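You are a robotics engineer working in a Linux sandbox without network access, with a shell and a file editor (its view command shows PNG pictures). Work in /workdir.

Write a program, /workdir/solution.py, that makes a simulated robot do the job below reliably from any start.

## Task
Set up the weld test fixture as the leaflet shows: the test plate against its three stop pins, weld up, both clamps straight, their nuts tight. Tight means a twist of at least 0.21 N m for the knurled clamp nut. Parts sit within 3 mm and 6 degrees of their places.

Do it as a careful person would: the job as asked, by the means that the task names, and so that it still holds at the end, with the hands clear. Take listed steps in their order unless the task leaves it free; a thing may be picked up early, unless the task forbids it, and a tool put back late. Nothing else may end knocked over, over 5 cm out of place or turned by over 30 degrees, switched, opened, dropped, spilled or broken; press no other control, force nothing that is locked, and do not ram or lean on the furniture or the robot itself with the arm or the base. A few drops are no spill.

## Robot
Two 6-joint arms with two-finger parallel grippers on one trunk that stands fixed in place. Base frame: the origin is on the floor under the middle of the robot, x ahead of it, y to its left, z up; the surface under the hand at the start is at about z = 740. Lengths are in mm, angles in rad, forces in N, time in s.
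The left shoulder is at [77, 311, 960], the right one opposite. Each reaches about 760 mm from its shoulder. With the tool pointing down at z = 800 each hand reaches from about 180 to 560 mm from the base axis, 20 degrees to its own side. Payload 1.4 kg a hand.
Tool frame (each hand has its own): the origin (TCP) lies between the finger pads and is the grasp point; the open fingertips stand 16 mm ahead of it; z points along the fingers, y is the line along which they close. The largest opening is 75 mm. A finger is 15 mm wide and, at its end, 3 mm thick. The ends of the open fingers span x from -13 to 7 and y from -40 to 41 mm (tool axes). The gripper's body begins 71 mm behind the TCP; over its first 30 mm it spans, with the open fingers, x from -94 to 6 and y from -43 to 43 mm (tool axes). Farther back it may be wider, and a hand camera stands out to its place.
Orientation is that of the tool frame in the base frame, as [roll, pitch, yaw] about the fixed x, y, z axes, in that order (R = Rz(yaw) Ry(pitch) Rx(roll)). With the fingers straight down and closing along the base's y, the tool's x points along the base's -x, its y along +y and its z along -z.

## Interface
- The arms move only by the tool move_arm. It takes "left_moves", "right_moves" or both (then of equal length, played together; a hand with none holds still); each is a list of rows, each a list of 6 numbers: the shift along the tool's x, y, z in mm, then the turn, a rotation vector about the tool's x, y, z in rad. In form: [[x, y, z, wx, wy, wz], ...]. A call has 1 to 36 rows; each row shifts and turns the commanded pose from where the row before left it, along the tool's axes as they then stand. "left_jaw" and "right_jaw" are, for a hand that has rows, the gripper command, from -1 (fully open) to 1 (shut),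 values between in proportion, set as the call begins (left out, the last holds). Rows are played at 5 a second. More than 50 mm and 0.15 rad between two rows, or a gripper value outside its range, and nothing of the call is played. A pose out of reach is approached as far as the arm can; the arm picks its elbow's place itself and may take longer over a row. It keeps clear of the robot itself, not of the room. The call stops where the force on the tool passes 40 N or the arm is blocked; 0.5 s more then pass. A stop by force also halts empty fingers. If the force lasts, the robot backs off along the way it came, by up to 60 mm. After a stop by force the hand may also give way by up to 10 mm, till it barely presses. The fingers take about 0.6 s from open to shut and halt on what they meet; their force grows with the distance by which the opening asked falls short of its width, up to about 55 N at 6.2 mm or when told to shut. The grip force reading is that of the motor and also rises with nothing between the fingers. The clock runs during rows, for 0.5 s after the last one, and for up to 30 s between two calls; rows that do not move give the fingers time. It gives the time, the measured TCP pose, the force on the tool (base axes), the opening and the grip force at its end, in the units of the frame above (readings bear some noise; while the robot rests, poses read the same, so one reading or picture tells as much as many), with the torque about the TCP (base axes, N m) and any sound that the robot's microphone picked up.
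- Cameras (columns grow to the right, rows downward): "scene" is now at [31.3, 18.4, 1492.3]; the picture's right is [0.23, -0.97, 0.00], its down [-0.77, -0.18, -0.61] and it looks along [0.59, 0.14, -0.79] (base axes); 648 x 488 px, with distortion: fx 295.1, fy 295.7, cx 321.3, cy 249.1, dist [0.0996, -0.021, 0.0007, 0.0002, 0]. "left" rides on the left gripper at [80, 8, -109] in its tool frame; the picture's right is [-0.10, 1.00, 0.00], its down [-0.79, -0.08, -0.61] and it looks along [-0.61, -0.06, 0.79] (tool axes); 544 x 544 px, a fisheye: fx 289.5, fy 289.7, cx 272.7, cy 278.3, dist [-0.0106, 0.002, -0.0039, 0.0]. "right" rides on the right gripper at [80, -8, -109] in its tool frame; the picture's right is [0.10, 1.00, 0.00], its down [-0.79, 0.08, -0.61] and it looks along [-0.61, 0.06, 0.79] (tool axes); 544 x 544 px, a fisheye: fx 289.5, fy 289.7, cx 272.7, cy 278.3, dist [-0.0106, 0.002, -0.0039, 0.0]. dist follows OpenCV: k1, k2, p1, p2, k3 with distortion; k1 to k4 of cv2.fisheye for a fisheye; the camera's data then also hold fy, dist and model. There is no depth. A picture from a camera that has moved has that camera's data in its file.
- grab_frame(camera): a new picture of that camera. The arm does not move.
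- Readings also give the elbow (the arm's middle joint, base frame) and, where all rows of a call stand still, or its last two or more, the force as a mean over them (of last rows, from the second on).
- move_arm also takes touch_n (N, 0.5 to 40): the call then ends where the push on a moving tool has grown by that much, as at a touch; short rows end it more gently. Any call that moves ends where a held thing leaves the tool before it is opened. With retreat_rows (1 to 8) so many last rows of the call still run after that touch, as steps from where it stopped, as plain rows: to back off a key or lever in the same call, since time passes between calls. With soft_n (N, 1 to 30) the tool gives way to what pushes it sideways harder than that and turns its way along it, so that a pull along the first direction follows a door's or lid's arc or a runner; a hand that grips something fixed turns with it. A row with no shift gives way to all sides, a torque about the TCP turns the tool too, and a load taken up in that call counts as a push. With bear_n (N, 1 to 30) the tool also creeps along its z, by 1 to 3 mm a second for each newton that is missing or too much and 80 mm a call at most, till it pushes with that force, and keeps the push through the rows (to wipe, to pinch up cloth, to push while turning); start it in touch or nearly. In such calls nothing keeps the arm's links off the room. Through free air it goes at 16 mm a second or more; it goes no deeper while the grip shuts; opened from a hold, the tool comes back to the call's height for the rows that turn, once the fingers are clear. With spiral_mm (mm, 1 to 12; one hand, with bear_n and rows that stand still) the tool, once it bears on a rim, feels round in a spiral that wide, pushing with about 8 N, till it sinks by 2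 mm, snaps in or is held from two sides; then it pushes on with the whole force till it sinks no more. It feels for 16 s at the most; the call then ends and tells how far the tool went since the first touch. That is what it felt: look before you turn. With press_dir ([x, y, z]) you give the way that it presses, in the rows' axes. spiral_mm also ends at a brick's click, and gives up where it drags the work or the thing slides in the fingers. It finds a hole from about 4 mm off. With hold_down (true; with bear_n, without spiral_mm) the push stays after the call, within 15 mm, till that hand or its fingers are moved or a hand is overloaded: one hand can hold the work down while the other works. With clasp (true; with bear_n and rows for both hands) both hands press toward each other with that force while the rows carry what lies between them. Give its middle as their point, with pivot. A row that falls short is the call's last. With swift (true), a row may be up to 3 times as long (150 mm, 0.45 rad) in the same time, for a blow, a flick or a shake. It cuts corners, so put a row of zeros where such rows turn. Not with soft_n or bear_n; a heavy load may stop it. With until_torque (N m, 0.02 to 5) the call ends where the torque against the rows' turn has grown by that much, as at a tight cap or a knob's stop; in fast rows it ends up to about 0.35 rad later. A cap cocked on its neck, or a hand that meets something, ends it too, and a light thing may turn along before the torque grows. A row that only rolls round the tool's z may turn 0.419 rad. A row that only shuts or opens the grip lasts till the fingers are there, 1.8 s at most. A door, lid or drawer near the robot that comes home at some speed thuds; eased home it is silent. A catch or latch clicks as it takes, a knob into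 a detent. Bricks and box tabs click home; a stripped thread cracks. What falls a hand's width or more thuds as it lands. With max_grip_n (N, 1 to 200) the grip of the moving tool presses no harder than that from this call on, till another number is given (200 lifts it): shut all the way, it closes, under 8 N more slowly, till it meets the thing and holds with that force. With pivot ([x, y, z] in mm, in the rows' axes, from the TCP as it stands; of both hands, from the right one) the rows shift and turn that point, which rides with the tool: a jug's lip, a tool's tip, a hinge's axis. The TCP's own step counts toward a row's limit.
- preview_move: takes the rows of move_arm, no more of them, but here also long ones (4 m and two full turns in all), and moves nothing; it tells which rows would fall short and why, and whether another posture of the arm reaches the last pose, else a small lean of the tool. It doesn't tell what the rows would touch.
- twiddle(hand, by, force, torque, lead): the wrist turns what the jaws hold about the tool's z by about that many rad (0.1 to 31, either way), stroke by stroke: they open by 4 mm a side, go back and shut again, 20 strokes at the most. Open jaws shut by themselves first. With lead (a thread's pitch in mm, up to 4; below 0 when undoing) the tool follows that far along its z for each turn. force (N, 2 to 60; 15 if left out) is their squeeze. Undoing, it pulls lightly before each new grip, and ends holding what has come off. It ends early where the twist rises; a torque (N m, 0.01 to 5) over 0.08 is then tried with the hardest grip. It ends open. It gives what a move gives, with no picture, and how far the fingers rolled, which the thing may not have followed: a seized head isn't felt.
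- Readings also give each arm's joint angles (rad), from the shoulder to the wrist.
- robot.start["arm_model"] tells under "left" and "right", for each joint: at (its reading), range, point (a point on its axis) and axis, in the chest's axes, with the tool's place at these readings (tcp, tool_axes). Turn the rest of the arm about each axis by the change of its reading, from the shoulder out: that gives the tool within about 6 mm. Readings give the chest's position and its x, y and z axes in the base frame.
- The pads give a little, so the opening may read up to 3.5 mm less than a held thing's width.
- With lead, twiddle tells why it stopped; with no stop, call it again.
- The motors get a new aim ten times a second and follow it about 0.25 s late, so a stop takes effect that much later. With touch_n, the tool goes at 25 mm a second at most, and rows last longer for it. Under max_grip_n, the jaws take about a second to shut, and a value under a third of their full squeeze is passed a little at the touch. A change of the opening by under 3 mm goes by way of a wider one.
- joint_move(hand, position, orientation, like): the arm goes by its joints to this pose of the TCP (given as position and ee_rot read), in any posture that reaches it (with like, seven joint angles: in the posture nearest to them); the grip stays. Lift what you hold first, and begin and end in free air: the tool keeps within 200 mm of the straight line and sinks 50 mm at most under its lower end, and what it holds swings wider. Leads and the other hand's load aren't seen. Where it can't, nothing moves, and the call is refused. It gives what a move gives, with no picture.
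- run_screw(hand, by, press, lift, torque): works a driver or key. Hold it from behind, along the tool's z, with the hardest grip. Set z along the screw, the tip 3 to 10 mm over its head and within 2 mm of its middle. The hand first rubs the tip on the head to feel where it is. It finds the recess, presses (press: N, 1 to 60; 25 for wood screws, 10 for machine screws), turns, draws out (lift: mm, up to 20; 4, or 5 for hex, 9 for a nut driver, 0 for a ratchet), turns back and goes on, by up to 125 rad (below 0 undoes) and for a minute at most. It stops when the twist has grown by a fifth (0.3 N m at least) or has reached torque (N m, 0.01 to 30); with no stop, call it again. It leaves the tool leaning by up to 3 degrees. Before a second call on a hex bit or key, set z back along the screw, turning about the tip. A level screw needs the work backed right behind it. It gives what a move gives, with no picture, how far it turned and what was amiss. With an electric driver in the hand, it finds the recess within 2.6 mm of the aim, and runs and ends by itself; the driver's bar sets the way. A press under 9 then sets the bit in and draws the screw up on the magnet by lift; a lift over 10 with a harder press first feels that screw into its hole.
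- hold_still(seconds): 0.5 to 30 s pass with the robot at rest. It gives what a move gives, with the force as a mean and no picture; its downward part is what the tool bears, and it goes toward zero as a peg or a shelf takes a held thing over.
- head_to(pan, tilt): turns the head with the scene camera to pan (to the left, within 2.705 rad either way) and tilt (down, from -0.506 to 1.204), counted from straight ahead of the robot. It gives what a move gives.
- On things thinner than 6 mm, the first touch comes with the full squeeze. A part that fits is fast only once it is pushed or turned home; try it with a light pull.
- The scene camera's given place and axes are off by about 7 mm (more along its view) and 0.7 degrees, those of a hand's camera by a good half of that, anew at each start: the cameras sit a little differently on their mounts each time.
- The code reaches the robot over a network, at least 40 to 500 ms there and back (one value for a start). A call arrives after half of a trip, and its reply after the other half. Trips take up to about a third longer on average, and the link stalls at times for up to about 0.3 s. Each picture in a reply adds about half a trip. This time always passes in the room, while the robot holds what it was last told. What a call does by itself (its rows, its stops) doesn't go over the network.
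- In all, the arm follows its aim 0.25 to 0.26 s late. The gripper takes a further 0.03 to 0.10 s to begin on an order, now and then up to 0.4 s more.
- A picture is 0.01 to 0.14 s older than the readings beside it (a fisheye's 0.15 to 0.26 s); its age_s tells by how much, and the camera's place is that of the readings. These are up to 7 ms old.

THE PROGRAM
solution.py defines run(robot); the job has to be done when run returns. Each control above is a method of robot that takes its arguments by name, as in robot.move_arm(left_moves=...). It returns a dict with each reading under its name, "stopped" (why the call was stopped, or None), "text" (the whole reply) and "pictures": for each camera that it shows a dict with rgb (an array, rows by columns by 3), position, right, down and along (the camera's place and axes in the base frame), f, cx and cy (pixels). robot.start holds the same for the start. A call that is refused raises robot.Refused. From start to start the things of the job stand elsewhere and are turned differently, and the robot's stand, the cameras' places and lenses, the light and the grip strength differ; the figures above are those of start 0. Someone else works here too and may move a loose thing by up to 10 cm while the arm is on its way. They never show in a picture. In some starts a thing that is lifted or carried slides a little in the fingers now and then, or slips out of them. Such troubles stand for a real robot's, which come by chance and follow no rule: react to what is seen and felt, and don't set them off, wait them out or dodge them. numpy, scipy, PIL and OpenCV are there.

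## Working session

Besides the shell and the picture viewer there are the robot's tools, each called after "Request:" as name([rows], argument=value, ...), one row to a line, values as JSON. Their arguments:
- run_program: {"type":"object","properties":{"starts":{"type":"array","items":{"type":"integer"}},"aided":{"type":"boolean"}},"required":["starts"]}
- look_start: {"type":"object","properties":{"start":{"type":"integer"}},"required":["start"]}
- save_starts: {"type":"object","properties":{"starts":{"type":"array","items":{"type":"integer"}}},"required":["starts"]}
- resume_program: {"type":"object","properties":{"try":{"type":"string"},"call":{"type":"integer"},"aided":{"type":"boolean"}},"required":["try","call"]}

Start 0 reads:
time: 0.0
left_position: [259.5, 459.7, 991.8]
left_ee_rot: [3.133, 0.002, -3.14]
left_ft_force: [-0.1, 0.3, 0.9]
left_ft_torque: [0.02, 0.01, -0.01]
left_grip_width: 74.9
left_grasp_force: 0.1
left_joint angles: [-0.578, 0.068, 0.0, 1.709, 1.36, 1.578, -0.576]
left_elbow: [92.0, 321.1, 1223.0]
right_position: [261.2, -463.3, 994.5]
right_ee_rot: [-3.131, -0.002, 3.138]
right_ft_force: [-0.3, 0.3, 0.5]
right_ft_torque: [-0.06, 0.02, 0.02]
right_grip_width: 74.9
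right_grasp_force: 0.1
right_joint angles: [-0.581, 0.082, 0.0, 1.682, 1.372, 1.581, -0.578]
right_elbow: [94.9, -322.9, 1223.1]
chest position: [0.0, -0.2, 960.0]
chest axes: [[1.0, 0.0, 0.0], [0.0, 1.0, 0.0], [0.0, 0.0, 1.0]]
head pan, tilt: [0.234, 0.918]
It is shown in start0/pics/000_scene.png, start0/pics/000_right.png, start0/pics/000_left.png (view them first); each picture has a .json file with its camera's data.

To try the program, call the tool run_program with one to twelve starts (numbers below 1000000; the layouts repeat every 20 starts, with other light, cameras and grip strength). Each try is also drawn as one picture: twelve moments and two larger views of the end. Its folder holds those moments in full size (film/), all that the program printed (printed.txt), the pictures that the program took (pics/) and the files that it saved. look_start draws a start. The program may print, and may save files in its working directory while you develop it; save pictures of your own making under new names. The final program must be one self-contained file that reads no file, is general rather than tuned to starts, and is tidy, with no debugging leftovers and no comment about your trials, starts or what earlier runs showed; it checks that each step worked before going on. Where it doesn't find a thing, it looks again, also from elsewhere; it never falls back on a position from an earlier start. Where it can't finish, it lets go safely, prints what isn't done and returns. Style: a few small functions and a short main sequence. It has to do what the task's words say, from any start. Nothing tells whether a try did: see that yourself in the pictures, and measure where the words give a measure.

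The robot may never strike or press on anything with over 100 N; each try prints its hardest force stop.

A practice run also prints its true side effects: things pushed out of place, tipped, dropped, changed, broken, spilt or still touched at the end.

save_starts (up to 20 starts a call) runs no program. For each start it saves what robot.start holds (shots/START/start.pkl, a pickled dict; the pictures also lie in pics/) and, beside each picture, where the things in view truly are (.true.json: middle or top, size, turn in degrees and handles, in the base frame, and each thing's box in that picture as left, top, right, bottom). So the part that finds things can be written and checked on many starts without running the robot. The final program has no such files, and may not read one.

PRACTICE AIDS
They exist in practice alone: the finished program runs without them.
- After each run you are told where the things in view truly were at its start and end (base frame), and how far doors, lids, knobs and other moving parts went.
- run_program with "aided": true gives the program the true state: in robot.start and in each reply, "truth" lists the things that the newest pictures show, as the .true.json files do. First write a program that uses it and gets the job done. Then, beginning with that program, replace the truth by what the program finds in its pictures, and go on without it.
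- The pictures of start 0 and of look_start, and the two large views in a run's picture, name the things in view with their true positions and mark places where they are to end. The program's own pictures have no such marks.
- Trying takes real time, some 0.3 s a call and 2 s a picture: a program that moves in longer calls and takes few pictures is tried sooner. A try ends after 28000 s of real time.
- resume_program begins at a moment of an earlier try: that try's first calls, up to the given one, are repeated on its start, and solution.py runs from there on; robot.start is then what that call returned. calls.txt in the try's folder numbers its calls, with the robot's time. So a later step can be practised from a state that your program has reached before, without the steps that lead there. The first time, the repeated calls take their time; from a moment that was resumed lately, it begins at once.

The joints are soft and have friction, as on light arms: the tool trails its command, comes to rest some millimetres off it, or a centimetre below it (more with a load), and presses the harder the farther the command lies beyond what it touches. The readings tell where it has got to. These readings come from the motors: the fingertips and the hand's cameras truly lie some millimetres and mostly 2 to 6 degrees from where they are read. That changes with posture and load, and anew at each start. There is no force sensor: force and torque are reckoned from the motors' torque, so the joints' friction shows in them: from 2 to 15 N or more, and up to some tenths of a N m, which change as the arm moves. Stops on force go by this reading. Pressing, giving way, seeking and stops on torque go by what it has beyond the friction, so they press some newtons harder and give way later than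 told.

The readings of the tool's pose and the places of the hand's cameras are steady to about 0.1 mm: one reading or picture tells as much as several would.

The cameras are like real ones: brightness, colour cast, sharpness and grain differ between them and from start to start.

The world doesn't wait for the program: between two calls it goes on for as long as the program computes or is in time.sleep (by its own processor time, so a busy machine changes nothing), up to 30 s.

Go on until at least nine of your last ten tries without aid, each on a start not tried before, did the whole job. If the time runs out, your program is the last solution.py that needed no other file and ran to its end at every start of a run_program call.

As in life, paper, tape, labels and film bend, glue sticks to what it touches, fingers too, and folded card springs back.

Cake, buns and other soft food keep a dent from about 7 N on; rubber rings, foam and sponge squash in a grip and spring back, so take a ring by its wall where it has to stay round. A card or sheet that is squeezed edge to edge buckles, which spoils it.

```bash
cd /workdir; ls -laR . | head -50; cat start0/pics/*.json; nproc; free -g; python3 -c "import cv2,scipy,numpy;print(cv2.__version__,scipy.__version__,numpy.__version__)"; pip list 2>/dev/null
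```

```text
.:
total 16
drwxr-xr-x  4 agent agent 4096 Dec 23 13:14 .
drwxr-xr-x 22 root  root  4096 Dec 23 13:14 ..
drwxr-xr-x  2 agent agent 4096 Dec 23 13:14 pics
drwxr-xr-x  3 agent agent 4096 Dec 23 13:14 start0

./pics:
total 8
drwxr-xr-x 2 agent agent 4096 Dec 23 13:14 .
drwxr-xr-x 4 agent agent 4096 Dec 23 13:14 ..

./start0:
total 12
drwxr-xr-x 3 agent agent 4096 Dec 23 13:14 .
drwxr-xr-x 4 agent agent 4096 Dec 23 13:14 ..
drwxr-xr-x 2 agent agent 4096 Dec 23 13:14 pics

./start0/pics:
total 1232
drwxr-xr-x 2 agent agent   4096 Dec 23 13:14 .
drwxr-xr-x 3 agent agent   4096 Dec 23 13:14 ..
-rw-r--r-- 1 agent agent    268 Jan  1  1970 000_left.json
-rw-r--r-- 1 agent agent 386254 Jan  1  1970 000_left.png
-rw-r--r-- 1 agent agent    270 Jan  1  1970 000_right.json
-rw-r--r-- 1 agent agent 393952 Jan  1  1970 000_right.png
-rw-r--r-- 1 agent agent    269 Jan  1  1970 000_scene.json
-rw-r--r-- 1 agent agent 453923 Jan  1  1970 000_scene.png
{"position": [178.1, 465.7, 1100.2], "right": [0.0965, 0.9953, 0.0081], "down": [0.7859, -0.0811, 0.6131], "along": [0.6108, -0.0528, -0.79], "f": 289.5, "cx": 272.7, "cy": 278.3, "fy": 289.7, "dist": [-0.0106, 0.002, -0.0039, 0.0], "model": "fisheye", "age_s": 0.219}{"position": [180.3, -470.9, 1104.5], "right": [-0.0936, 0.9955, -0.011], "down": [0.7877, 0.0807, 0.6107], "along": [0.6089, 0.0484, -0.7918], "f": 289.5, "cx": 272.7, "cy": 278.3, "fy": 289.7, "dist": [-0.0106, 0.002, -0.0039, 0.0], "model": "fisheye", "age_s": 0.256}{"position": [31.3, 18.4, 1492.3], "right": [0.2318, -0.9728, 0.0], "down": [-0.7724, -0.184, -0.6079], "along": [0.5914, 0.1409, -0.794], "f": 295.1, "cx": 321.3, "cy": 249.1, "fy": 295.7, "dist": [0.0996, -0.021, 0.0007, 0.0002, 0], "model": "radial", "age_s": 0.043}2
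               total        used        free      shared  buff/cache   available
Mem:               3           0           3           0           0           3
Swap:              0           0           0
4.12.0 1.16.1 2.3.5
```

View /workdir/start0/pics/000_scene.png

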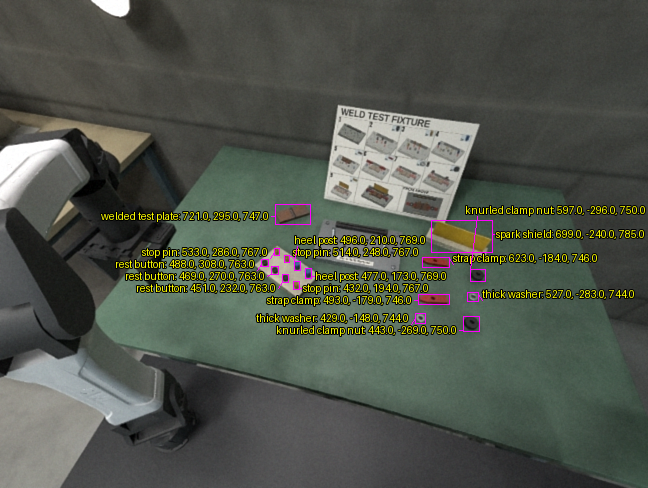

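View /workdir/start0/pics/000_right.png

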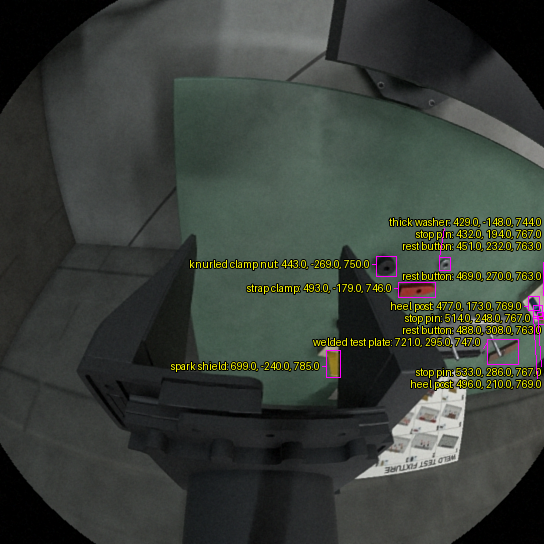

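View /workdir/start0/pics/000_left.png

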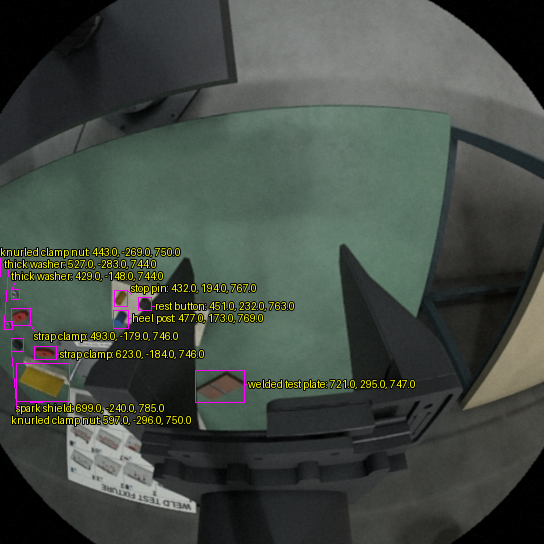

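Request:
save_starts(starts=[0,1,2,3,4,5,6,7,8,9,10,11,12,13,14,15,16,17,18,19])

```text
shots/0: start.pkl, pics/000_scene.true.json, pics/000_right.true.json, pics/000_left.true.json
shots/1: start.pkl, pics/000_scene.true.json, pics/000_right.true.json, pics/000_left.true.json
shots/2: start.pkl, pics/000_scene.true.json, pics/000_right.true.json, pics/000_left.true.json
shots/3: start.pkl, pics/000_scene.true.json, pics/000_right.true.json, pics/000_left.true.json
shots/4: start.pkl, pics/000_scene.true.json, pics/000_right.true.json, pics/000_left.true.json
shots/5: start.pkl, pics/000_scene.true.json, pics/000_right.true.json, pics/000_left.true.json
shots/6: start.pkl, pics/000_scene.true.json, pics/000_right.true.json, pics/000_left.true.json
shots/7: start.pkl, pics/000_scene.true.json, pics/000_right.true.json, pics/000_left.true.json
shots/8: start.pkl, pics/000_scene.true.json, pics/000_right.true.json, pics/000_left.true.json
shots/9: start.pkl, pics/000_scene.true.json, pics/000_right.true.json, pics/000_left.true.json
shots/10: start.pkl, pics/000_scene.true.json, pics/000_right.true.json, pics/000_left.true.json
shots/11: start.pkl, pics/000_scene.true.json, pics/000_right.true.json, pics/000_left.true.json
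shots/12: start.pkl, pics/000_scene.true.json, pics/000_right.true.json, pics/000_left.true.json
shots/13: start.pkl, pics/000_scene.true.json, pics/000_right.true.json, pics/000_left.true.json
shots/14: start.pkl, pics/000_scene.true.json, pics/000_right.true.json, pics/000_left.true.json
shots/15: start.pkl, pics/000_scene.true.json, pics/000_right.true.json, pics/000_left.true.json
shots/16: start.pkl, pics/000_scene.true.json, pics/000_right.true.json, pics/000_left.true.json
shots/17: start.pkl, pics/000_scene.true.json, pics/000_right.true.json, pics/000_left.true.json
shots/18: start.pkl, pics/000_scene.true.json, pics/000_right.true.json, pics/000_left.true.json
shots/19: start.pkl, pics/000_scene.true.json, pics/000_right.true.json, pics/000_left.true.json
```

Request:
look_start(start=1)

```text
time: 0.0
left_position: [328.6, 220.0, 994.6]
left_ee_rot: [-3.142, 0.002, 3.14]
left_ft_force: [-0.7, -0.3, -0.3]
left_ft_torque: [0.0, -0.04, 0.0]
left_grip_width: 75.1
left_grasp_force: 0.1
left_joint angles: [0.251, 0.19, 0.0, 1.557, 1.391, 1.571, 0.25]
left_elbow: [128.0, 282.9, 1219.1]
right_position: [268.5, -47.3, 995.0]
right_ee_rot: [-3.136, -0.002, -3.138]
right_ft_force: [0.0, -0.8, -0.2]
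right_ft_torque: [-0.02, -0.01, -0.03]
right_grip_width: 75.1
right_grasp_force: 0.0
right_joint angles: [0.787, 0.339, 0.0, 1.368, 1.44, 1.573, 0.784]
right_elbow: [136.1, -223.8, 1209.0]
chest position: [-0.0, -0.0, 959.8]
chest axes: [[1.0, 0.0, 0.0], [0.0, 1.0, 0.0], [0.0, 0.0, 1.0]]
head pan, tilt: [-0.063, 1.004]
pictures: runs/002_start1/pics/000_scene.png, runs/002_start1/pics/000_right.png, runs/002_start1/pics/000_left.png
```

```bash
cd /workdir; cat shots/0/pics/000_scene.true.json; echo; ls shots/0/pics; python3 -c "
import pickle
d=pickle.load(open('shots/0/start.pkl','rb'))
for k,v in d.items():
    if k=='pictures':
        for c,p in v.items(): print(c,{a:(b if a!='rgb' else b.shape) for a,b in p.items()})
    else: print(k,':',v)
"
```

```text
{"time_s": 0.0, "things": [{"name": "rest button", "centre": [488.0, 308.0, 763.0], "size": [18.0, 18.0, 26.0], "yaw": -116.0, "tilt": 0, "foot_top_z": [750.0, 776.0], "box": [261, 259, 268, 266]}, {"name": "rest button", "centre": [469.0, 270.0, 763.0], "size": [18.0, 18.0, 26.0], "yaw": -116.0, "tilt": 0, "foot_top_z": [750.0, 776.0], "box": [271, 266, 278, 274]}, {"name": "rest button", "centre": [451.0, 232.0, 763.0], "size": [18.0, 18.0, 26.0], "yaw": -116.0, "tilt": 0, "foot_top_z": [750.0, 776.0], "box": [282, 274, 288, 282]}, {"name": "stop pin", "centre": [432.0, 194.0, 767.0], "size": [14.0, 14.0, 35.0], "yaw": -116.0, "tilt": 0, "foot_top_z": [750.0, 785.0], "box": [293, 281, 299, 289]}, {"name": "stop pin", "centre": [533.0, 286.0, 767.0], "size": [14.0, 14.0, 35.0], "yaw": -116.0, "tilt": 0, "foot_top_z": [750.0, 785.0], "box": [274, 248, 279, 255]}, {"name": "stop pin", "centre": [514.0, 248.0, 767.0], "size": [14.0, 14.0, 35.0], "yaw": -116.0, "tilt": 0, "foot_top_z": [750.0, 785.0], "box": [284,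 255, 289, 262]}, {"name": "heel post", "centre": [496.0, 210.0, 769.0], "size": [18.0, 18.0, 38.0], "yaw": -116.0, "tilt": 0, "foot_top_z": [750.0, 788.0], "box": [294, 261, 300, 270]}, {"name": "heel post", "centre": [477.0, 173.0, 769.0], "size": [18.0, 18.0, 38.0], "yaw": -116.0, "tilt": 0, "foot_top_z": [750.0, 788.0], "box": [305, 268, 311, 278]}, {"name": "welded test plate", "centre": [721.0, 295.0, 747.0], "size": [110.0, 50.0, 15.0], "yaw": -53.0, "tilt": 0, "foot_top_z": [740.0, 755.0], "box": [275, 204, 310, 224]}, {"name": "strap clamp", "centre": [493.0, -179.0, 746.0], "size": [73.0, 22.0, 12.0], "yaw": -79.0, "tilt": 0, "foot_top_z": [740.0, 752.0], "box": [418, 294, 449, 304]}, {"name": "thick washer", "centre": [429.0, -148.0, 744.0], "size": [22.0, 23.0, 8.0], "yaw": -66.0, "tilt": 0, "foot_top_z": [740.0, 748.0], "box": [415, 313, 425, 323]}, {"name": "strap clamp", "centre": [623.0, -184.0, 746.0], "size": [73.0, 22.0, 12.0], "yaw": -88.0, "tilt": 0, "foot_top_z": [740.0, 752.0], "box": [422, 257, 449, 267]}, {"name": "thick washer", "centre": [527.0, -283.0, 744.0], "size": [22.0, 23.0, 8.0], "yaw": -57.0, "tilt": 0, "foot_top_z": [740.0, 748.0], "box": [467, 292, 478, 301]}, {"name": "spark shield", "centre": [699.0, -240.0, 785.0], "size": [150.0, 3.0, 75.0], "yaw": -106.0, "tilt": 3, "foot_top_z": [748.0, 823.0], "box": [431, 220, 492, 252]}, {"name": "knurled clamp nut", "centre": [443.0, -269.0, 750.0], "size": [32.0, 32.0, 20.0], "yaw": -21.0, "tilt": 0, "foot_top_z": [740.0, 760.0], "box": [463, 316, 479, 331]}, {"name": "knurled clamp nut", "centre": [597.0, -296.0, 750.0], "size": [32.0, 32.0, 20.0], "yaw": 3.0, "tilt": 0, "foot_top_z": [740.0, 760.0], "box": [470, 269, 485, 281]}]}
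000_left.json
000_left.png
000_left.true.json
000_right.json
000_right.png
000_right.true.json
000_scene.json
000_scene.png
000_scene.true.json
stopped : None
text : time: 0.0
left_position: [259.5, 459.7, 991.8]
left_ee_rot: [3.133, 0.002, -3.14]
left_ft_force: [-0.1, 0.3, 0.9]
left_ft_torque: [0.02, 0.01, -0.01]
left_grip_width: 74.9
left_grasp_force: 0.1
left_joint angles: [-0.578, 0.068, 0.0, 1.709, 1.36, 1.578, -0.576]
left_elbow: [92.0, 321.1, 1223.0]
right_position: [261.2, -463.3, 994.5]
right_ee_rot: [-3.131, -0.002, 3.138]
right_ft_force: [-0.3, 0.3, 0.5]
right_ft_torque: [-0.06, 0.02, 0.02]
right_grip_width: 74.9
right_grasp_force: 0.1
right_joint angles: [-0.581, 0.082, 0.0, 1.682, 1.372, 1.581, -0.578]
right_elbow: [94.9, -322.9, 1223.1]
chest position: [0.0, -0.2, 960.0]
chest axes: [[1.0, 0.0, 0.0], [0.0, 1.0, 0.0], [0.0, 0.0, 1.0]]
head pan, tilt: [0.234, 0.918]
time : 0.0
left_position : [259.5, 459.7, 991.8]
left_ee_rot : [3.133, 0.002, -3.14]
left_ft_force : [-0.1, 0.3, 0.9]
left_ft_torque : [0.02, 0.01, -0.01]
left_grip_width : 74.9
left_grasp_force : 0.1
left_joint angles : [-0.578, 0.068, 0.0, 1.709, 1.36, 1.578, -0.576]
left_elbow : [92.0, 321.1, 1223.0]
right_position : [261.2, -463.3, 994.5]
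right_ee_rot : [-3.131, -0.002, 3.138]
right_ft_force : [-0.3, 0.3, 0.5]
right_ft_torque : [-0.06, 0.02, 0.02]
right_grip_width : 74.9
right_grasp_force : 0.1
right_joint angles : [-0.581, 0.082, 0.0, 1.682, 1.372, 1.581, -0.578]
right_elbow : [94.9, -322.9, 1223.1]
chest position : [0.0, -0.2, 960.0]
chest axes : [[1.0, 0.0, 0.0], [0.0, 1.0, 0.0], [0.0, 0.0, 1.0]]
head pan, tilt : [0.234, 0.918]
scene {'position': array([  31.3,   18.4, 1492.3]), 'right': array([ 0.2318, -0.9728,  0.    ]), 'down': array([-0.7724, -0.184 , -0.6079]), 'along': array([ 0.5914,  0.1409, -0.794 ]), 'f': 295.1, 'cx': 321.3, 'cy': 249.1, 'fy': 295.7, 'dist': array([ 0.0996, -0.021 ,  0.0007,  0.0002,  0.    ]), 'model': 'radial', 'age_s': 0.043, 'rgb': (488, 648, 3)}
right {'position': array([ 180.3, -470.9, 1104.5]), 'right': array([-0.0936,  0.9955, -0.011 ]), 'down': array([0.7877, 0.0807, 0.6107]), 'along': array([ 0.6089,  0.0484, -0.7918]), 'f': 289.5, 'cx': 272.7, 'cy': 278.3, 'fy': 289.7, 'dist': array([-0.0106,  0.002 , -0.0039,  0.    ]), 'model': 'fisheye', 'age_s': 0.256, 'rgb': (544, 544, 3)}
left {'position': array([ 178.1,  465.7, 1100.2]), 'right': array([0.0965, 0.9953, 0.0081]), 'down': array([ 0.7859, -0.0811,  0.6131]), 'along': array([ 0.6108, -0.0528, -0.79  ]), 'f': 289.5, 'cx': 272.7, 'cy': 278.3, 'fy': 289.7, 'dist': array([-0.0106,  0.002 , -0.0039,  0.    ]), 'model': 'fisheye', 'age_s': 0.219, 'rgb': (544, 544, 3)}
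arm_model : {'left': {'at': [-0.57753, 0.06737, 0.0, 1.70868, 1.35961, 1.57708, -0.57631], 'range': [[-2.58309, 3.01942], [-1.53589, 2.05949], [0.0, 0.0], [0.03491, 3.05433], [-1.53589, 1.53589], [0.03491, 3.10669], [-2.05949, 2.05949]], 'point': [[60.0, 300.0, -40.9], [76.8, 310.9, 0.0], [76.8, 310.9, 0.0], [91.7, 320.6, 263.4], [302.9, 458.2, 272.2], [336.3, 480.1, 198.4], [303.3, 458.8, 162.9]], 'axis': [[0.0, 0.0, -1.0], [-0.546, 0.8378, 0.0], [0.0, 0.0, 0.0], [-0.546, 0.8378, 0.0], [-0.546, 0.8378, 0.0], [0.8378, 0.5459, 0.0059], [-0.0015, -0.0085, 1.0]], 'slides': [False, False, False, False, False, False, False], 'tcp': [259.5, 459.8, 31.8], 'tool_axes': [[-1.0, -0.0012, -0.0015], [-0.0012, 1.0, 0.0085], [0.0015, 0.0085, -1.0]]}, 'right': {'at': [-0.58207, 0.08238, 0.0, 1.68232, 1.37183, 1.58057, -0.57823], 'range': [[-2.58309, 3.01942], [-1.53589, 2.05949], [0.0, 0.0], [0.03491, 3.05433], [-1.53589, 1.53589], [0.03491, 3.10669], [-2.05949, 2.05949]], 'point': [[60.0, -300.0, -40.9], [76.7, -311.0, 0.0], [76.7, -311.0, 0.0], [94.9, -322.9, 263.1], [305.3, -461.4, 274.8], [338.6, -483.4, 201.0], [305.6, -462.0, 165.5]], 'axis': [[0.0, 0.0, 1.0], [0.5497, 0.8354, 0.0], [0.0, 0.0, 0.0], [0.5497, 0.8354, 0.0], [0.5497, 0.8354, 0.0], [-0.8353, 0.5497, -0.005], [-0.0012, -0.0109, -0.9999]], 'slides': [False, False, False, False, False, False, False], 'tcp': [261.4, -463.3, 34.5], 'tool_axes': [[-1.0, 0.0038, 0.0012], [0.0037, 0.9999, -0.011], [-0.0012, -0.0109, -0.9999]]}}
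```

View /workdir/runs/002_start1/pics/000_scene.png

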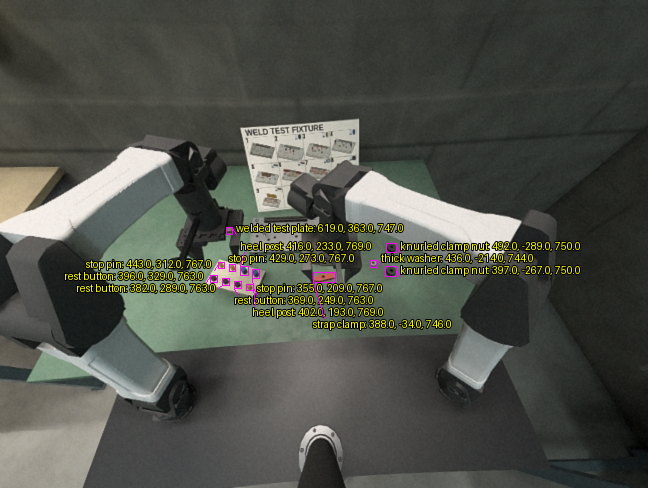

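```bash
cd /workdir; mkdir -p tmp; python3 -c "
import pickle,cv2,numpy as np
d=pickle.load(open('shots/0/start.pkl','rb'))
im=d['pictures']['scene']['rgb'][90:350,240:520]
cv2.imwrite('tmp/a.png',cv2.resize(im,None,fx=4,fy=4,interpolation=cv2.INTER_CUBIC)[...,::-1])
ims=[pickle.load(open(f'shots/{i}/start.pkl','rb'))['pictures']['scene']['rgb'][60:400,120:540] for i in range(20)]
m=np.vstack([np.hstack(ims[r*4:r*4+4]) for r in range(5)])
cv2.imwrite('tmp/b.png',m[...,::-1])
"
python3 -c "
import json,glob
for i in range(20):
    T={}
    for f in glob.glob(f'/workdir/shots/{i}/pics/*.true.json'):
        for t in json.load(open(f))['things']:
            T[(t['name'],tuple(t['centre']))]=t
    print(i,len(T),'; '.join(f\"{k[0].split()[-1]} {int(k[1][0])},{int(k[1][1])},{int(t['foot_top_z'][0])},{int(t['yaw'])}\" for k,t in sorted(T.items())))
"

```

```text
0 16 post 477,173,750,-116; post 496,210,750,-116; nut 443,-269,740,-21; nut 597,-296,740,3; button 451,232,750,-116; button 469,270,750,-116; button 488,308,750,-116; shield 699,-240,748,-106; pin 432,194,750,-116; pin 514,248,750,-116; pin 533,286,750,-116; clamp 493,-179,740,-79; clamp 623,-184,740,-88; washer 429,-148,740,-66; washer 527,-283,740,-57; plate 721,295,740,-53
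1 16 post 402,193,750,-109; post 416,233,750,-109; nut 397,-267,740,-21; nut 492,-289,740,28; button 369,249,750,-109; button 382,289,750,-109; button 396,329,750,-109; shield 644,-200,748,-87; pin 355,209,750,-109; pin 429,273,750,-109; pin 443,312,750,-109; clamp 388,-34,740,-79; clamp 456,-11,740,-104; washer 436,-214,740,-98; washer 587,-95,740,-119; plate 619,363,740,-80
2 16 post 450,272,750,-86; post 453,231,750,-86; nut 425,-350,740,-31; nut 562,-368,740,-13; button 395,353,750,-86; button 398,311,750,-86; button 400,269,750,-86; shield 659,-274,748,-64; pin 403,227,750,-86; pin 445,356,750,-86; pin 447,314,750,-86; clamp 382,-170,740,-58; clamp 486,-231,740,-76; washer 491,-309,740,-97; washer 572,-204,740,-69; plate 604,208,740,-86
3 16 post 438,205,750,-125; post 462,240,750,-125; nut 406,-187,740,28; nut 425,-327,740,23; button 422,269,750,-125; button 446,303,750,-125; button 470,337,750,-125; shield 651,-244,748,-98; pin 397,234,750,-125; pin 487,274,750,-125; pin 511,308,750,-125; clamp 455,-95,740,-73; clamp 565,-150,740,-91; washer 488,-285,740,-123; washer 580,-243,740,-111; plate 656,351,740,-50
4 16 post 539,285,750,-87; post 542,243,750,-87; nut 495,-396,740,-21; nut 557,-427,740,8; button 485,366,750,-87; button 487,324,750,-87; button 489,282,750,-87; shield 657,-307,748,-103; pin 492,240,750,-87; pin 534,369,750,-87; pin 537,327,750,-87; clamp 511,-231,740,-82; clamp 574,-210,740,-115; washer 397,-184,740,-55; washer 572,-339,740,-56; plate 694,289,740,-69
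5 16 post 416,196,750,-100; post 424,238,750,-100; nut 373,-146,740,27; nut 513,-299,740,-22; button 374,246,750,-100; button 381,288,750,-100; button 389,329,750,-100; shield 690,-197,748,-87; pin 367,205,750,-100; pin 431,279,750,-100; pin 438,320,750,-100; clamp 418,-2,740,-60; clamp 527,-111,740,-67; washer 440,-145,740,-86; washer 584,-126,740,-122; plate 665,368,740,-78
6 16 post 524,274,750,-56; post 547,239,750,-56; nut 524,-238,740,25; nut 628,-424,740,1; button 435,316,750,-56; button 459,281,750,-56; button 482,246,750,-56; shield 651,-303,748,-90; pin 477,344,750,-56; pin 500,309,750,-56; pin 506,211,750,-56; clamp 370,-103,740,-75; clamp 455,-145,740,-93; washer 386,-213,740,-63; washer 471,-258,740,-66; plate 652,212,740,-103
7 16 post 511,264,750,-75; post 522,224,750,-75; nut 455,-354,740,-36; nut 557,-405,740,-27; button 441,333,750,-75; button 452,292,750,-75; button 463,252,750,-75; shield 635,-279,748,-101; pin 473,211,750,-75; pin 490,346,750,-75; pin 500,305,750,-75; clamp 449,-209,740,-77; clamp 535,-195,740,-86; washer 465,-288,740,-109; washer 565,-339,740,-127; plate 640,220,740,-113
8 16 post 437,187,750,-101; post 446,228,750,-101; nut 440,-386,740,26; nut 554,-356,740,-4; button 397,238,750,-101; button 405,279,750,-101; button 413,320,750,-101; shield 656,-250,748,-79; pin 388,197,750,-101; pin 454,269,750,-101; pin 462,310,750,-101; clamp 448,-117,740,-101; clamp 552,-217,740,-96; washer 362,-183,740,-51; washer 583,-303,740,-121; plate 592,307,740,-86
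9 16 post 494,127,750,-109; post 508,166,750,-109; nut 479,-321,740,-18; nut 555,-353,740,-1; button 461,183,750,-109; button 475,222,750,-109; button 488,262,750,-109; shield 737,-300,748,-84; pin 447,143,750,-109; pin 522,206,750,-109; pin 536,246,750,-109; clamp 441,-153,740,-95; clamp 490,-216,740,-83; washer 621,-282,740,-113; washer 621,-205,740,-109; plate 649,284,740,-74
10 16 post 560,234,750,-85; post 563,192,750,-85; nut 389,-330,740,17; nut 586,-424,740,-25; button 503,313,750,-85; button 506,272,750,-85; button 510,230,750,-85; shield 660,-280,748,-75; pin 513,188,750,-85; pin 553,317,750,-85; pin 556,276,750,-85; clamp 429,-109,740,-87; clamp 504,-208,740,-59; washer 365,-258,740,-58; washer 584,-311,740,-70; plate 651,249,740,-77
11 16 post 480,289,750,-54; post 505,255,750,-54; nut 439,-309,740,17; nut 545,-371,740,16; button 391,328,750,-54; button 415,294,750,-54; button 440,260,750,-54; shield 656,-260,748,-68; pin 431,358,750,-54; pin 456,323,750,-54; pin 464,226,750,-54; clamp 381,-175,740,-60; clamp 461,-163,740,-73; washer 494,-332,740,-60; washer 577,-310,740,-90; plate 597,265,740,-104
12 16 post 452,259,750,-69; post 467,220,750,-69; nut 384,-372,740,-18; nut 526,-357,740,-7; button 375,319,750,-69; button 390,280,750,-69; button 405,241,750,-69; shield 653,-295,748,-76; pin 421,202,750,-69; pin 421,337,750,-69; pin 436,298,750,-69; clamp 461,-175,740,-97; clamp 524,-207,740,-69; washer 383,-271,740,-85; washer 620,-172,740,-59; plate 667,303,740,-65
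13 16 post 476,176,750,-99; post 482,217,750,-99; nut 461,-328,740,-11; nut 532,-300,740,-19; button 433,225,750,-99; button 439,266,750,-99; button 446,308,750,-99; shield 713,-232,748,-63; pin 427,183,750,-99; pin 489,259,750,-99; pin 495,300,750,-99; clamp 528,-113,740,-50; clamp 610,-182,740,-78; washer 526,-182,740,-104; washer 586,-265,740,-82; plate 680,283,740,-49
14 16 post 428,184,750,-101; post 436,225,750,-101; nut 420,-269,740,-10; nut 449,-359,740,22; button 387,235,750,-101; button 396,276,750,-101; button 404,318,750,-101; shield 642,-272,748,-84; pin 379,194,750,-101; pin 445,267,750,-101; pin 453,308,750,-101; clamp 477,-175,740,-113; clamp 554,-235,740,-85; washer 519,-343,740,-97; washer 575,-354,740,-61; plate 645,221,740,-63
15 16 post 471,250,750,-75; post 482,209,750,-75; nut 432,-331,740,8; nut 580,-406,740,-4; button 402,319,750,-75; button 412,278,750,-75; button 423,237,750,-75; shield 689,-261,748,-86; pin 434,197,750,-75; pin 450,331,750,-75; pin 461,291,750,-75; clamp 445,-108,740,-108; clamp 450,-211,740,-89; washer 389,-210,740,-113; washer 540,-263,740,-118; plate 640,220,740,-88
16 16 post 486,233,750,-76; post 496,193,750,-76; nut 466,-401,740,-22; nut 580,-355,740,24; button 417,303,750,-76; button 427,262,750,-76; button 437,221,750,-76; shield 666,-302,748,-71; pin 447,181,750,-76; pin 466,315,750,-76; pin 476,274,750,-76; clamp 432,-203,740,-44; clamp 547,-230,740,-70; washer 463,-307,740,-91; washer 566,-304,740,-66; plate 678,255,740,-90
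17 16 post 469,161,750,-116; post 487,198,750,-116; nut 408,-350,740,-32; nut 506,-373,740,21; button 442,220,750,-116; button 461,258,750,-116; button 479,296,750,-116; shield 669,-298,748,-101; pin 424,182,750,-116; pin 506,236,750,-116; pin 524,274,750,-116; clamp 387,-153,740,-80; clamp 468,-134,740,-65; washer 566,-342,740,-57; washer 678,-176,740,-114; plate 635,260,740,-74
18 16 post 450,238,750,-68; post 465,199,750,-68; nut 438,-410,740,38; nut 687,-245,740,-35; button 372,297,750,-68; button 387,258,750,-68; button 403,219,750,-68; shield 620,-247,748,-93; pin 418,316,750,-68; pin 419,180,750,-68; pin 434,277,750,-68; clamp 449,-194,740,-72; clamp 540,-220,740,-76; washer 503,-335,740,-127; washer 549,-317,740,-97; plate 583,313,740,-60
19 16 post 478,207,750,-109; post 492,246,750,-109; nut 412,-264,740,-10; nut 487,-278,740,16; button 445,263,750,-109; button 458,302,750,-109; button 472,342,750,-109; shield 700,-267,748,-85; pin 431,223,750,-109; pin 506,286,750,-109; pin 519,326,750,-109; clamp 542,-166,740,-77; clamp 601,-183,740,-90; washer 479,-197,740,-78; washer 599,-289,740,-116; plate 699,274,740,-79
```

View /workdir/tmp/a.png

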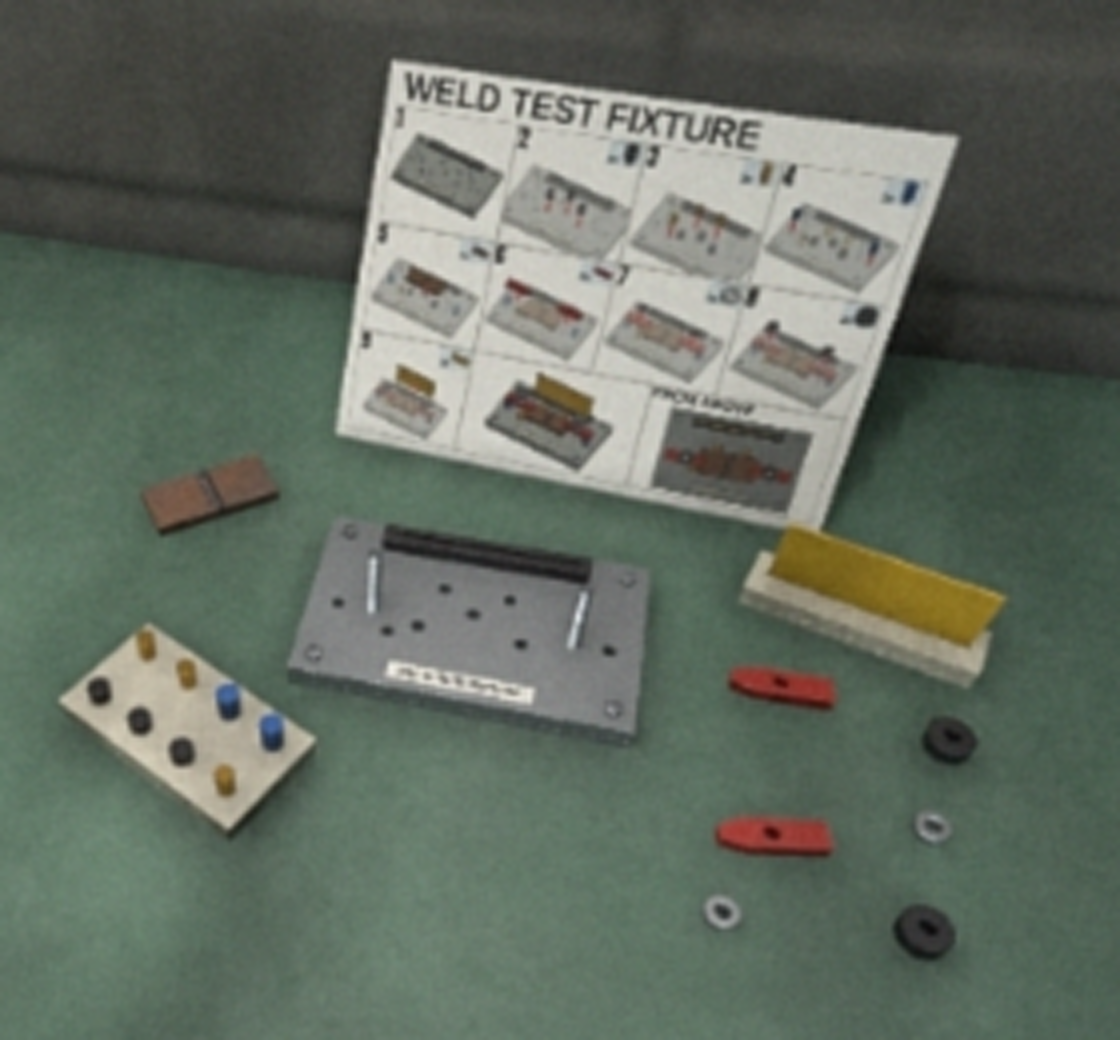

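View /workdir/tmp/b.png

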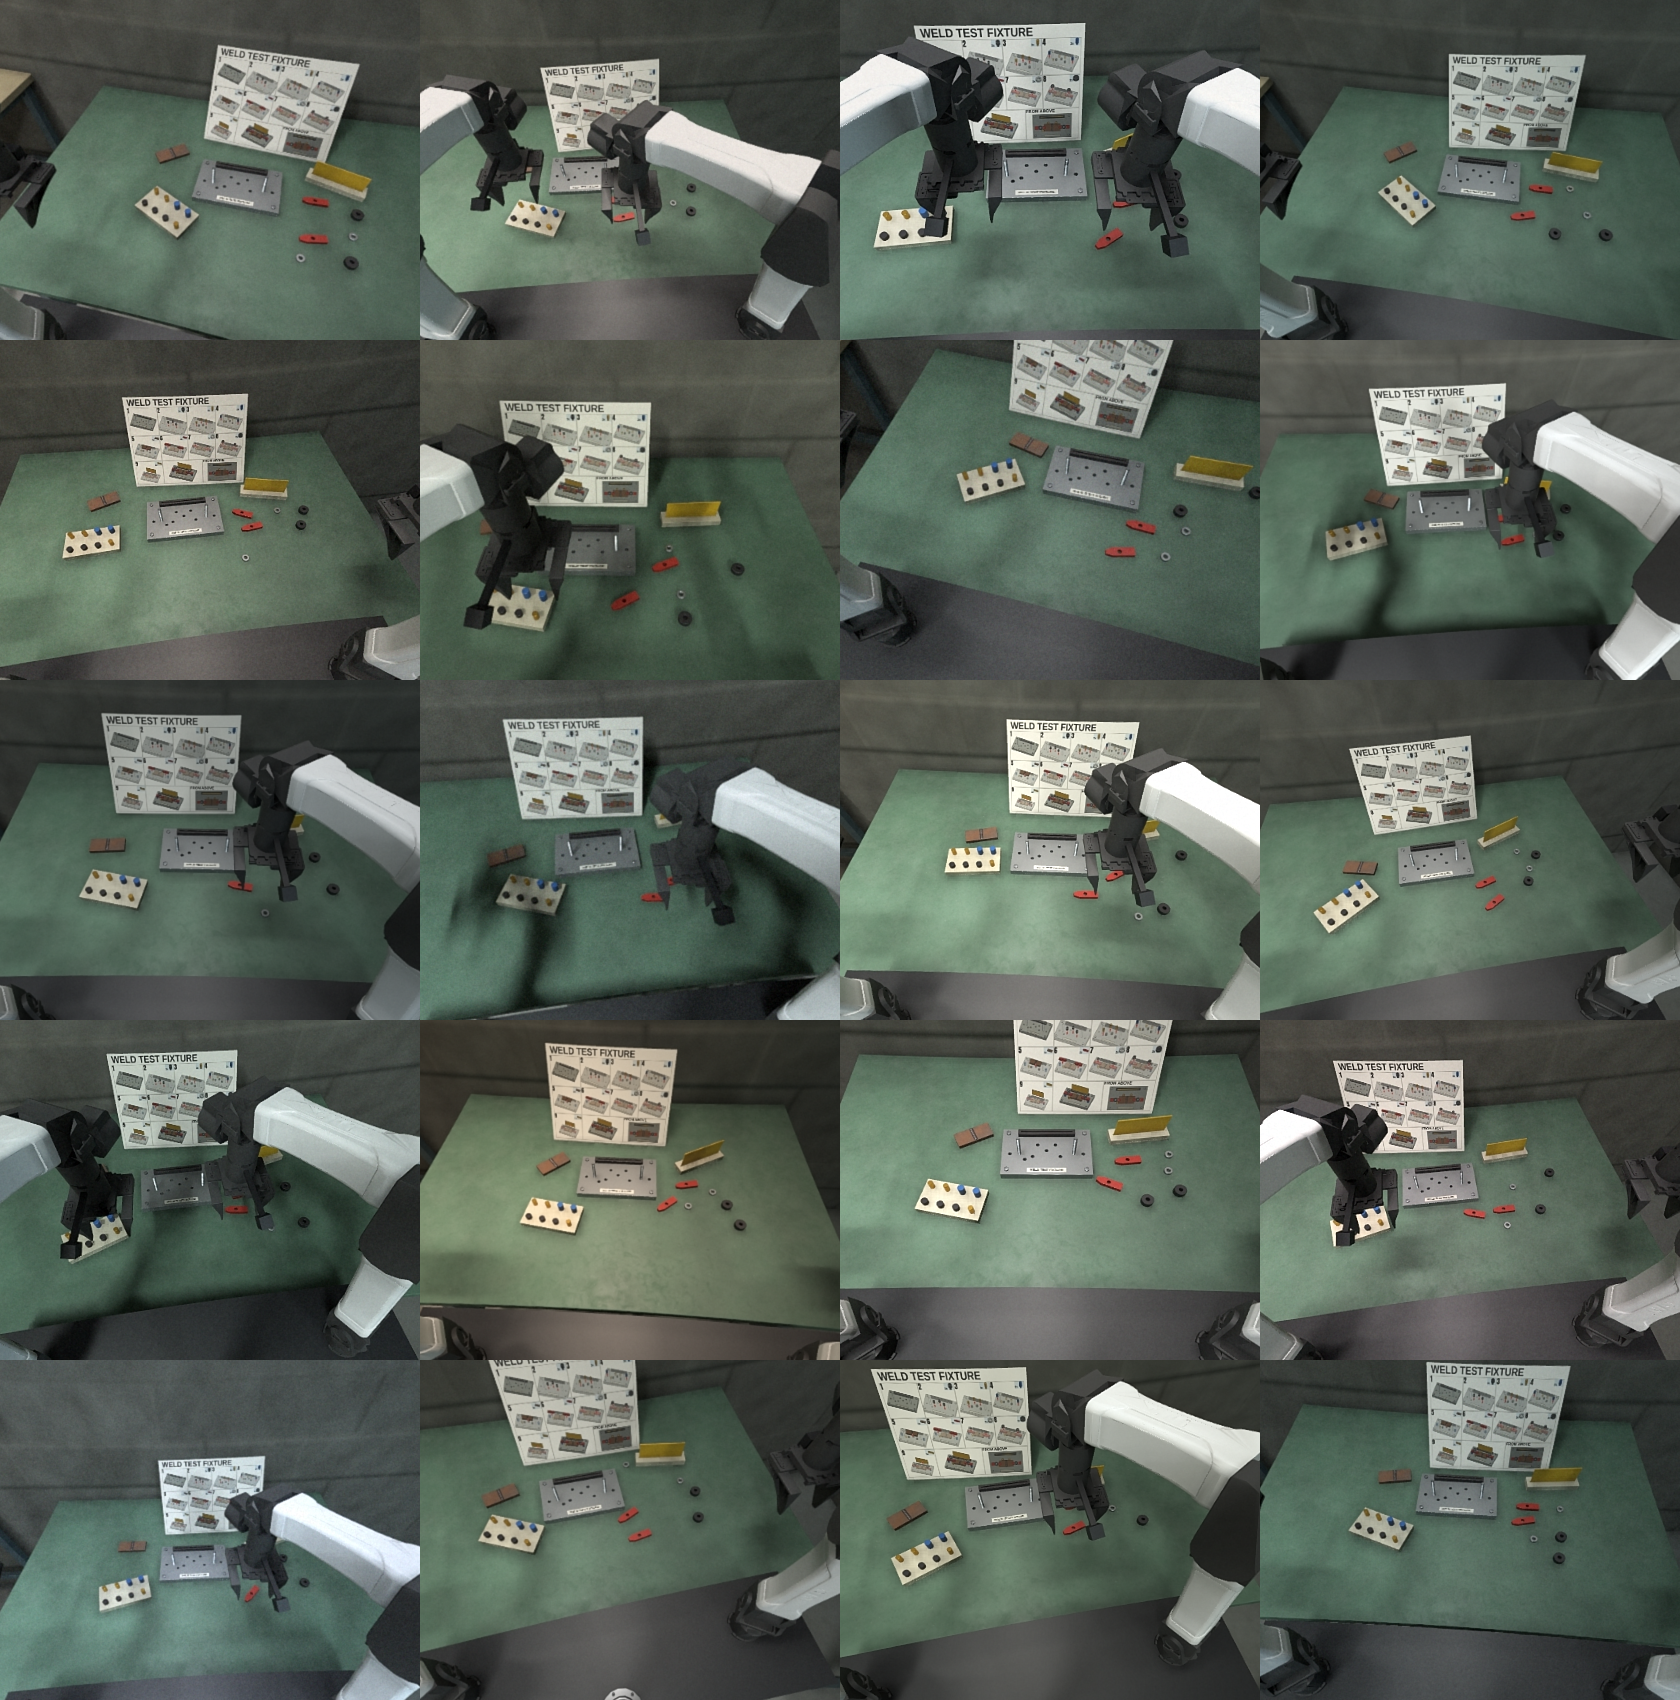

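```bash
cd /workdir; mkdir -p dev; cat > dev/base.py <<'EOF'
import numpy as np, cv2
from scipy.spatial.transform import Rotation as Rot
from scipy.optimize import least_squares

def pose(R, p):
    T = np.eye(4); T[:3,:3] = R; T[:3,3] = p; return T
def inv(T):
    return pose(T[:3,:3].T, -T[:3,:3].T @ T[:3,3])
def rv(v): return cv2.Rodrigues(np.asarray(v,float))[0]
def logR(R): return Rot.from_matrix(R).as_rotvec()
def aim(az, tilt):
    return rv([0,0,az]) @ rv([0,-tilt,0]) @ np.diag([-1.,1,-1])
class Kin:
    def __init__(s, m, chest):
        s.idx=[0,1,3,4,5,6]
        s.at=np.array(m['at'])[s.idx]; s.rng=np.array(m['range'])[s.idx]
        s.pt=np.array(m['point'])[s.idx]+chest; s.ax=np.array(m['axis'])[s.idx]
        s.ax/=np.linalg.norm(s.ax,axis=1)[:,None]
        s.T0=pose(Rot.from_matrix(np.array(m['tool_axes']).T).as_matrix(), np.array(m['tcp'])+chest)
    def fk(s,q,full=False):
        T=np.eye(4); P=[];A=[]
        for i in range(6):
            P.append(T[:3,:3]@s.pt[i]+T[:3,3]); A.append(T[:3,:3]@s.ax[i])
            R=rv(s.ax[i]*(q[i]-s.at[i])); T=T@pose(R,s.pt[i]-R@s.pt[i])
        T=T@s.T0
        return (T,np.array(P),np.array(A)) if full else T
    def ik(s,G,q=None,n=40):
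        q=(s.at if q is None else q).copy()
        for _ in range(n):
            T,P,A=s.fk(q,True)
            e=np.r_[G[:3,3]-T[:3,3],200*logR(G[:3,:3]@T[:3,:3].T)]
            if np.linalg.norm(e)<0.05: break
            J=np.vstack([np.cross(A,T[:3,3]-P).T,200*A.T])
            d=np.linalg.solve(J.T@J+25*np.eye(6),J.T@e)
            q=np.clip(q+d*min(1,0.4/np.abs(d).max()),s.rng[:,0],s.rng[:,1])
        return q,np.linalg.norm(e)
def cam_T(p):
    R=np.array([p['right'],p['down'],p['along']],float).T
    return pose(Rot.from_matrix(R).as_matrix(),p['position'])
def K(p): return np.array([[p['f'],0,p['cx']],[0,p['fy'],p['cy']],[0,0,1.]])
def rays(p,uv):
    uv=np.asarray(uv,float).reshape(-1,1,2)
    if p['model']=='fisheye':
        d=(uv[:,0]-[p['cx'],p['cy']])/[p['f'],p['fy']]; td=np.linalg.norm(d,axis=1)+1e-12; t=td.copy(); k=p['dist']
        for _ in range(6): t=td/(1+k[0]*t**2+k[1]*t**4+k[2]*t**6+k[3]*t**8)
        return np.c_[d*(np.sin(t)/td)[:,None],np.cos(t)]
    x=cv2.undistortPoints(uv,K(p),np.array(p['dist']))[:,0]
    r=np.c_[x,np.ones(len(x))]; return r/np.linalg.norm(r,axis=1)[:,None]
def proj(p,X):
    X=np.asarray(X,float); k=p['dist']
    if p['model']=='fisheye':
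        r=np.hypot(X[...,0],X[...,1])+1e-12; t=np.arctan2(r,X[...,2]); t2=t*t
        s=t*(1+t2*(k[0]+t2*(k[1]+t2*(k[2]+t2*k[3]))))/r
        return np.stack([X[...,0]*s*p['f']+p['cx'],X[...,1]*s*p['fy']+p['cy']],-1)
    x=X[...,0]/X[...,2];y=X[...,1]/X[...,2];r2=x*x+y*y; s=1+r2*(k[0]+r2*(k[1]+r2*k[4]))
    return np.stack([(x*s+2*k[2]*x*y+k[3]*(r2+2*x*x))*p['f']+p['cx'],(y*s+k[2]*(r2+2*y*y)+2*k[3]*x*y)*p['fy']+p['cy']],-1)
def app(T,X): return np.asarray(X,float)@T[:3,:3].T+T[:3,3]
def on_plane(p,uv,z,T=None):
    T=cam_T(p) if T is None else T
    d=rays(p,uv)@T[:3,:3].T
    return T[:3,3]+d*((z-T[2,3])/d[:,2])[:,None]
def ortho(p,x0,x1,y0,y1,z,res,T=None):
    T=cam_T(p) if T is None else T
    X,Y=np.meshgrid(np.arange(x1,x0,-res),np.arange(y1,y0,-res),indexing='ij')
    uv=proj(p,app(inv(T),np.stack([X,Y,X*0+z],-1))).astype(np.float32)
    return cv2.remap(p['rgb'],uv[...,0],uv[...,1],cv2.INTER_CUBIC)
EOF
cat > tmp/t1.py <<'EOF'
import sys; sys.path.insert(0,'dev')
from base import *
import pickle
ims=[]
for i in range(20):
    d=pickle.load(open(f'shots/{i}/start.pkl','rb')); p=d['pictures']['scene']
    print(i,d['chest position'],d['left_position'],d['right_position'],p['position'],p['f'],d['pictures']['left']['f'],d['pictures']['left']['rgb'].shape,p['rgb'].shape)
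    o=ortho(p,300,900,-500,500,760,2.5)
    for x in (500,600,700): cv2.line(o,(0,int((900-x)/2.5)),(400,int((900-x)/2.5)),(255,255,0),1)
    cv2.line(o,(200,0),(200,240),(255,255,0),1)
    ims.append(o)
cv2.imwrite('tmp/b.png',np.vstack([np.hstack(ims[r*4:r*4+4]) for r in range(5)])[...,::-1])
EOF
python3 tmp/t1.py
```

```text
0 [0.0, -0.2, 960.0] [259.5, 459.7, 991.8] [261.2, -463.3, 994.5] [  31.3   18.4 1492.3] 295.1 289.5 (544, 544, 3) (488, 648, 3)
1 [-0.0, -0.0, 959.8] [328.6, 220.0, 994.6] [268.5, -47.3, 995.0] [  27.6   -4.6 1485.6] 238.7 289.5 (544, 544, 3) (488, 648, 3)
2 [0.1, 0.0, 959.9] [314.5, 111.1, 995.0] [297.0, -153.4, 994.5] [  29.    -2.7 1487. ] 330.2 289.5 (544, 544, 3) (488, 648, 3)
3 [0.0, -0.0, 960.1] [252.3, 474.0, 993.2] [268.3, -448.7, 992.6] [  28.2   12.4 1487.1] 274.2 289.5 (544, 544, 3) (488, 648, 3)
4 [-0.2, -0.0, 960.0] [265.4, 459.3, 994.0] [255.3, -463.7, 992.4] [  28.3   -9.2 1486.8] 250.7 289.5 (544, 544, 3) (488, 648, 3)
5 [0.1, 0.2, 960.0] [294.5, 156.5, 1020.7] [279.3, -432.3, 992.0] [  36.2    1.9 1495.8] 326.3 289.5 (544, 544, 3) (488, 648, 3)
6 [-0.2, -0.1, 960.3] [251.6, 474.7, 1020.1] [268.7, -448.7, 993.7] [  18.8   17.2 1479.1] 312.5 289.5 (544, 544, 3) (488, 648, 3)
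7 [0.1, -0.1, 959.8] [266.5, 452.8, 1020.2] [300.6, -146.4, 994.7] [  27.8   -5.  1485.9] 266.8 289.5 (544, 544, 3) (488, 648, 3)
8 [0.0, 0.0, 960.1] [261.2, 458.4, 1015.8] [310.5, -122.1, 994.8] [3.210e+01 6.000e-01 1.478e+03] 285.6 289.5 (544, 544, 3) (488, 648, 3)
9 [0.1, 0.0, 959.9] [269.0, 448.6, 1017.0] [288.8, -167.6, 994.7] [  30.6  -10.  1489.5] 292.3 289.5 (544, 544, 3) (488, 648, 3)
10 [-0.0, 0.0, 959.8] [264.1, 454.7, 1017.1] [309.5, -127.6, 994.6] [  28.6    3.3 1486.6] 273.6 289.5 (544, 544, 3) (488, 648, 3)
11 [-0.1, 0.0, 959.9] [259.8, 458.4, 993.6] [258.5, -460.6, 1027.7] [  29.   -11.5 1487.8] 250.3 289.5 (544, 544, 3) (488, 648, 3)
12 [-0.0, -0.0, 960.0] [295.6, 154.3, 994.8] [308.3, -127.9, 994.9] [  26.6   -9.6 1485. ] 266.2 289.5 (544, 544, 3) (488, 648, 3)
13 [0.1, -0.1, 959.8] [255.8, 463.4, 1015.4] [264.8, -459.0, 993.6] [  26.8    4.3 1484.8] 269.5 289.5 (544, 544, 3) (488, 648, 3)
14 [-0.0, 0.1, 959.8] [266.2, 450.9, 995.0] [254.1, -471.6, 994.5] [2.0100e+01 1.4000e+00 1.4782e+03] 304.0 289.5 (544, 544, 3) (488, 648, 3)
15 [0.0, 0.1, 959.9] [302.5, 143.4, 994.9] [259.9, -462.8, 994.3] [  25.6   -8.9 1484. ] 253.9 289.5 (544, 544, 3) (488, 648, 3)
16 [-0.1, 0.0, 960.1] [266.1, 452.1, 1021.3] [301.1, -143.8, 994.8] [  35.    -4.8 1494.3] 232.5 289.5 (544, 544, 3) (488, 648, 3)
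17 [0.0, -0.1, 960.2] [263.5, 461.6, 1024.4] [257.9, -461.8, 992.9] [  16.5  -14.3 1476.6] 265.0 289.5 (544, 544, 3) (488, 648, 3)
18 [-0.1, 0.2, 959.9] [261.7, 457.1, 1025.4] [307.8, -128.9, 994.9] [  20.5  -11.5 1479.4] 274.2 289.5 (544, 544, 3) (488, 648, 3)
19 [0.2, 0.0, 960.1] [255.8, 469.9, 992.6] [267.1, -456.6, 994.1] [  22.5    4.5 1480.4] 273.7 289.5 (544, 544, 3) (488, 648, 3)
```

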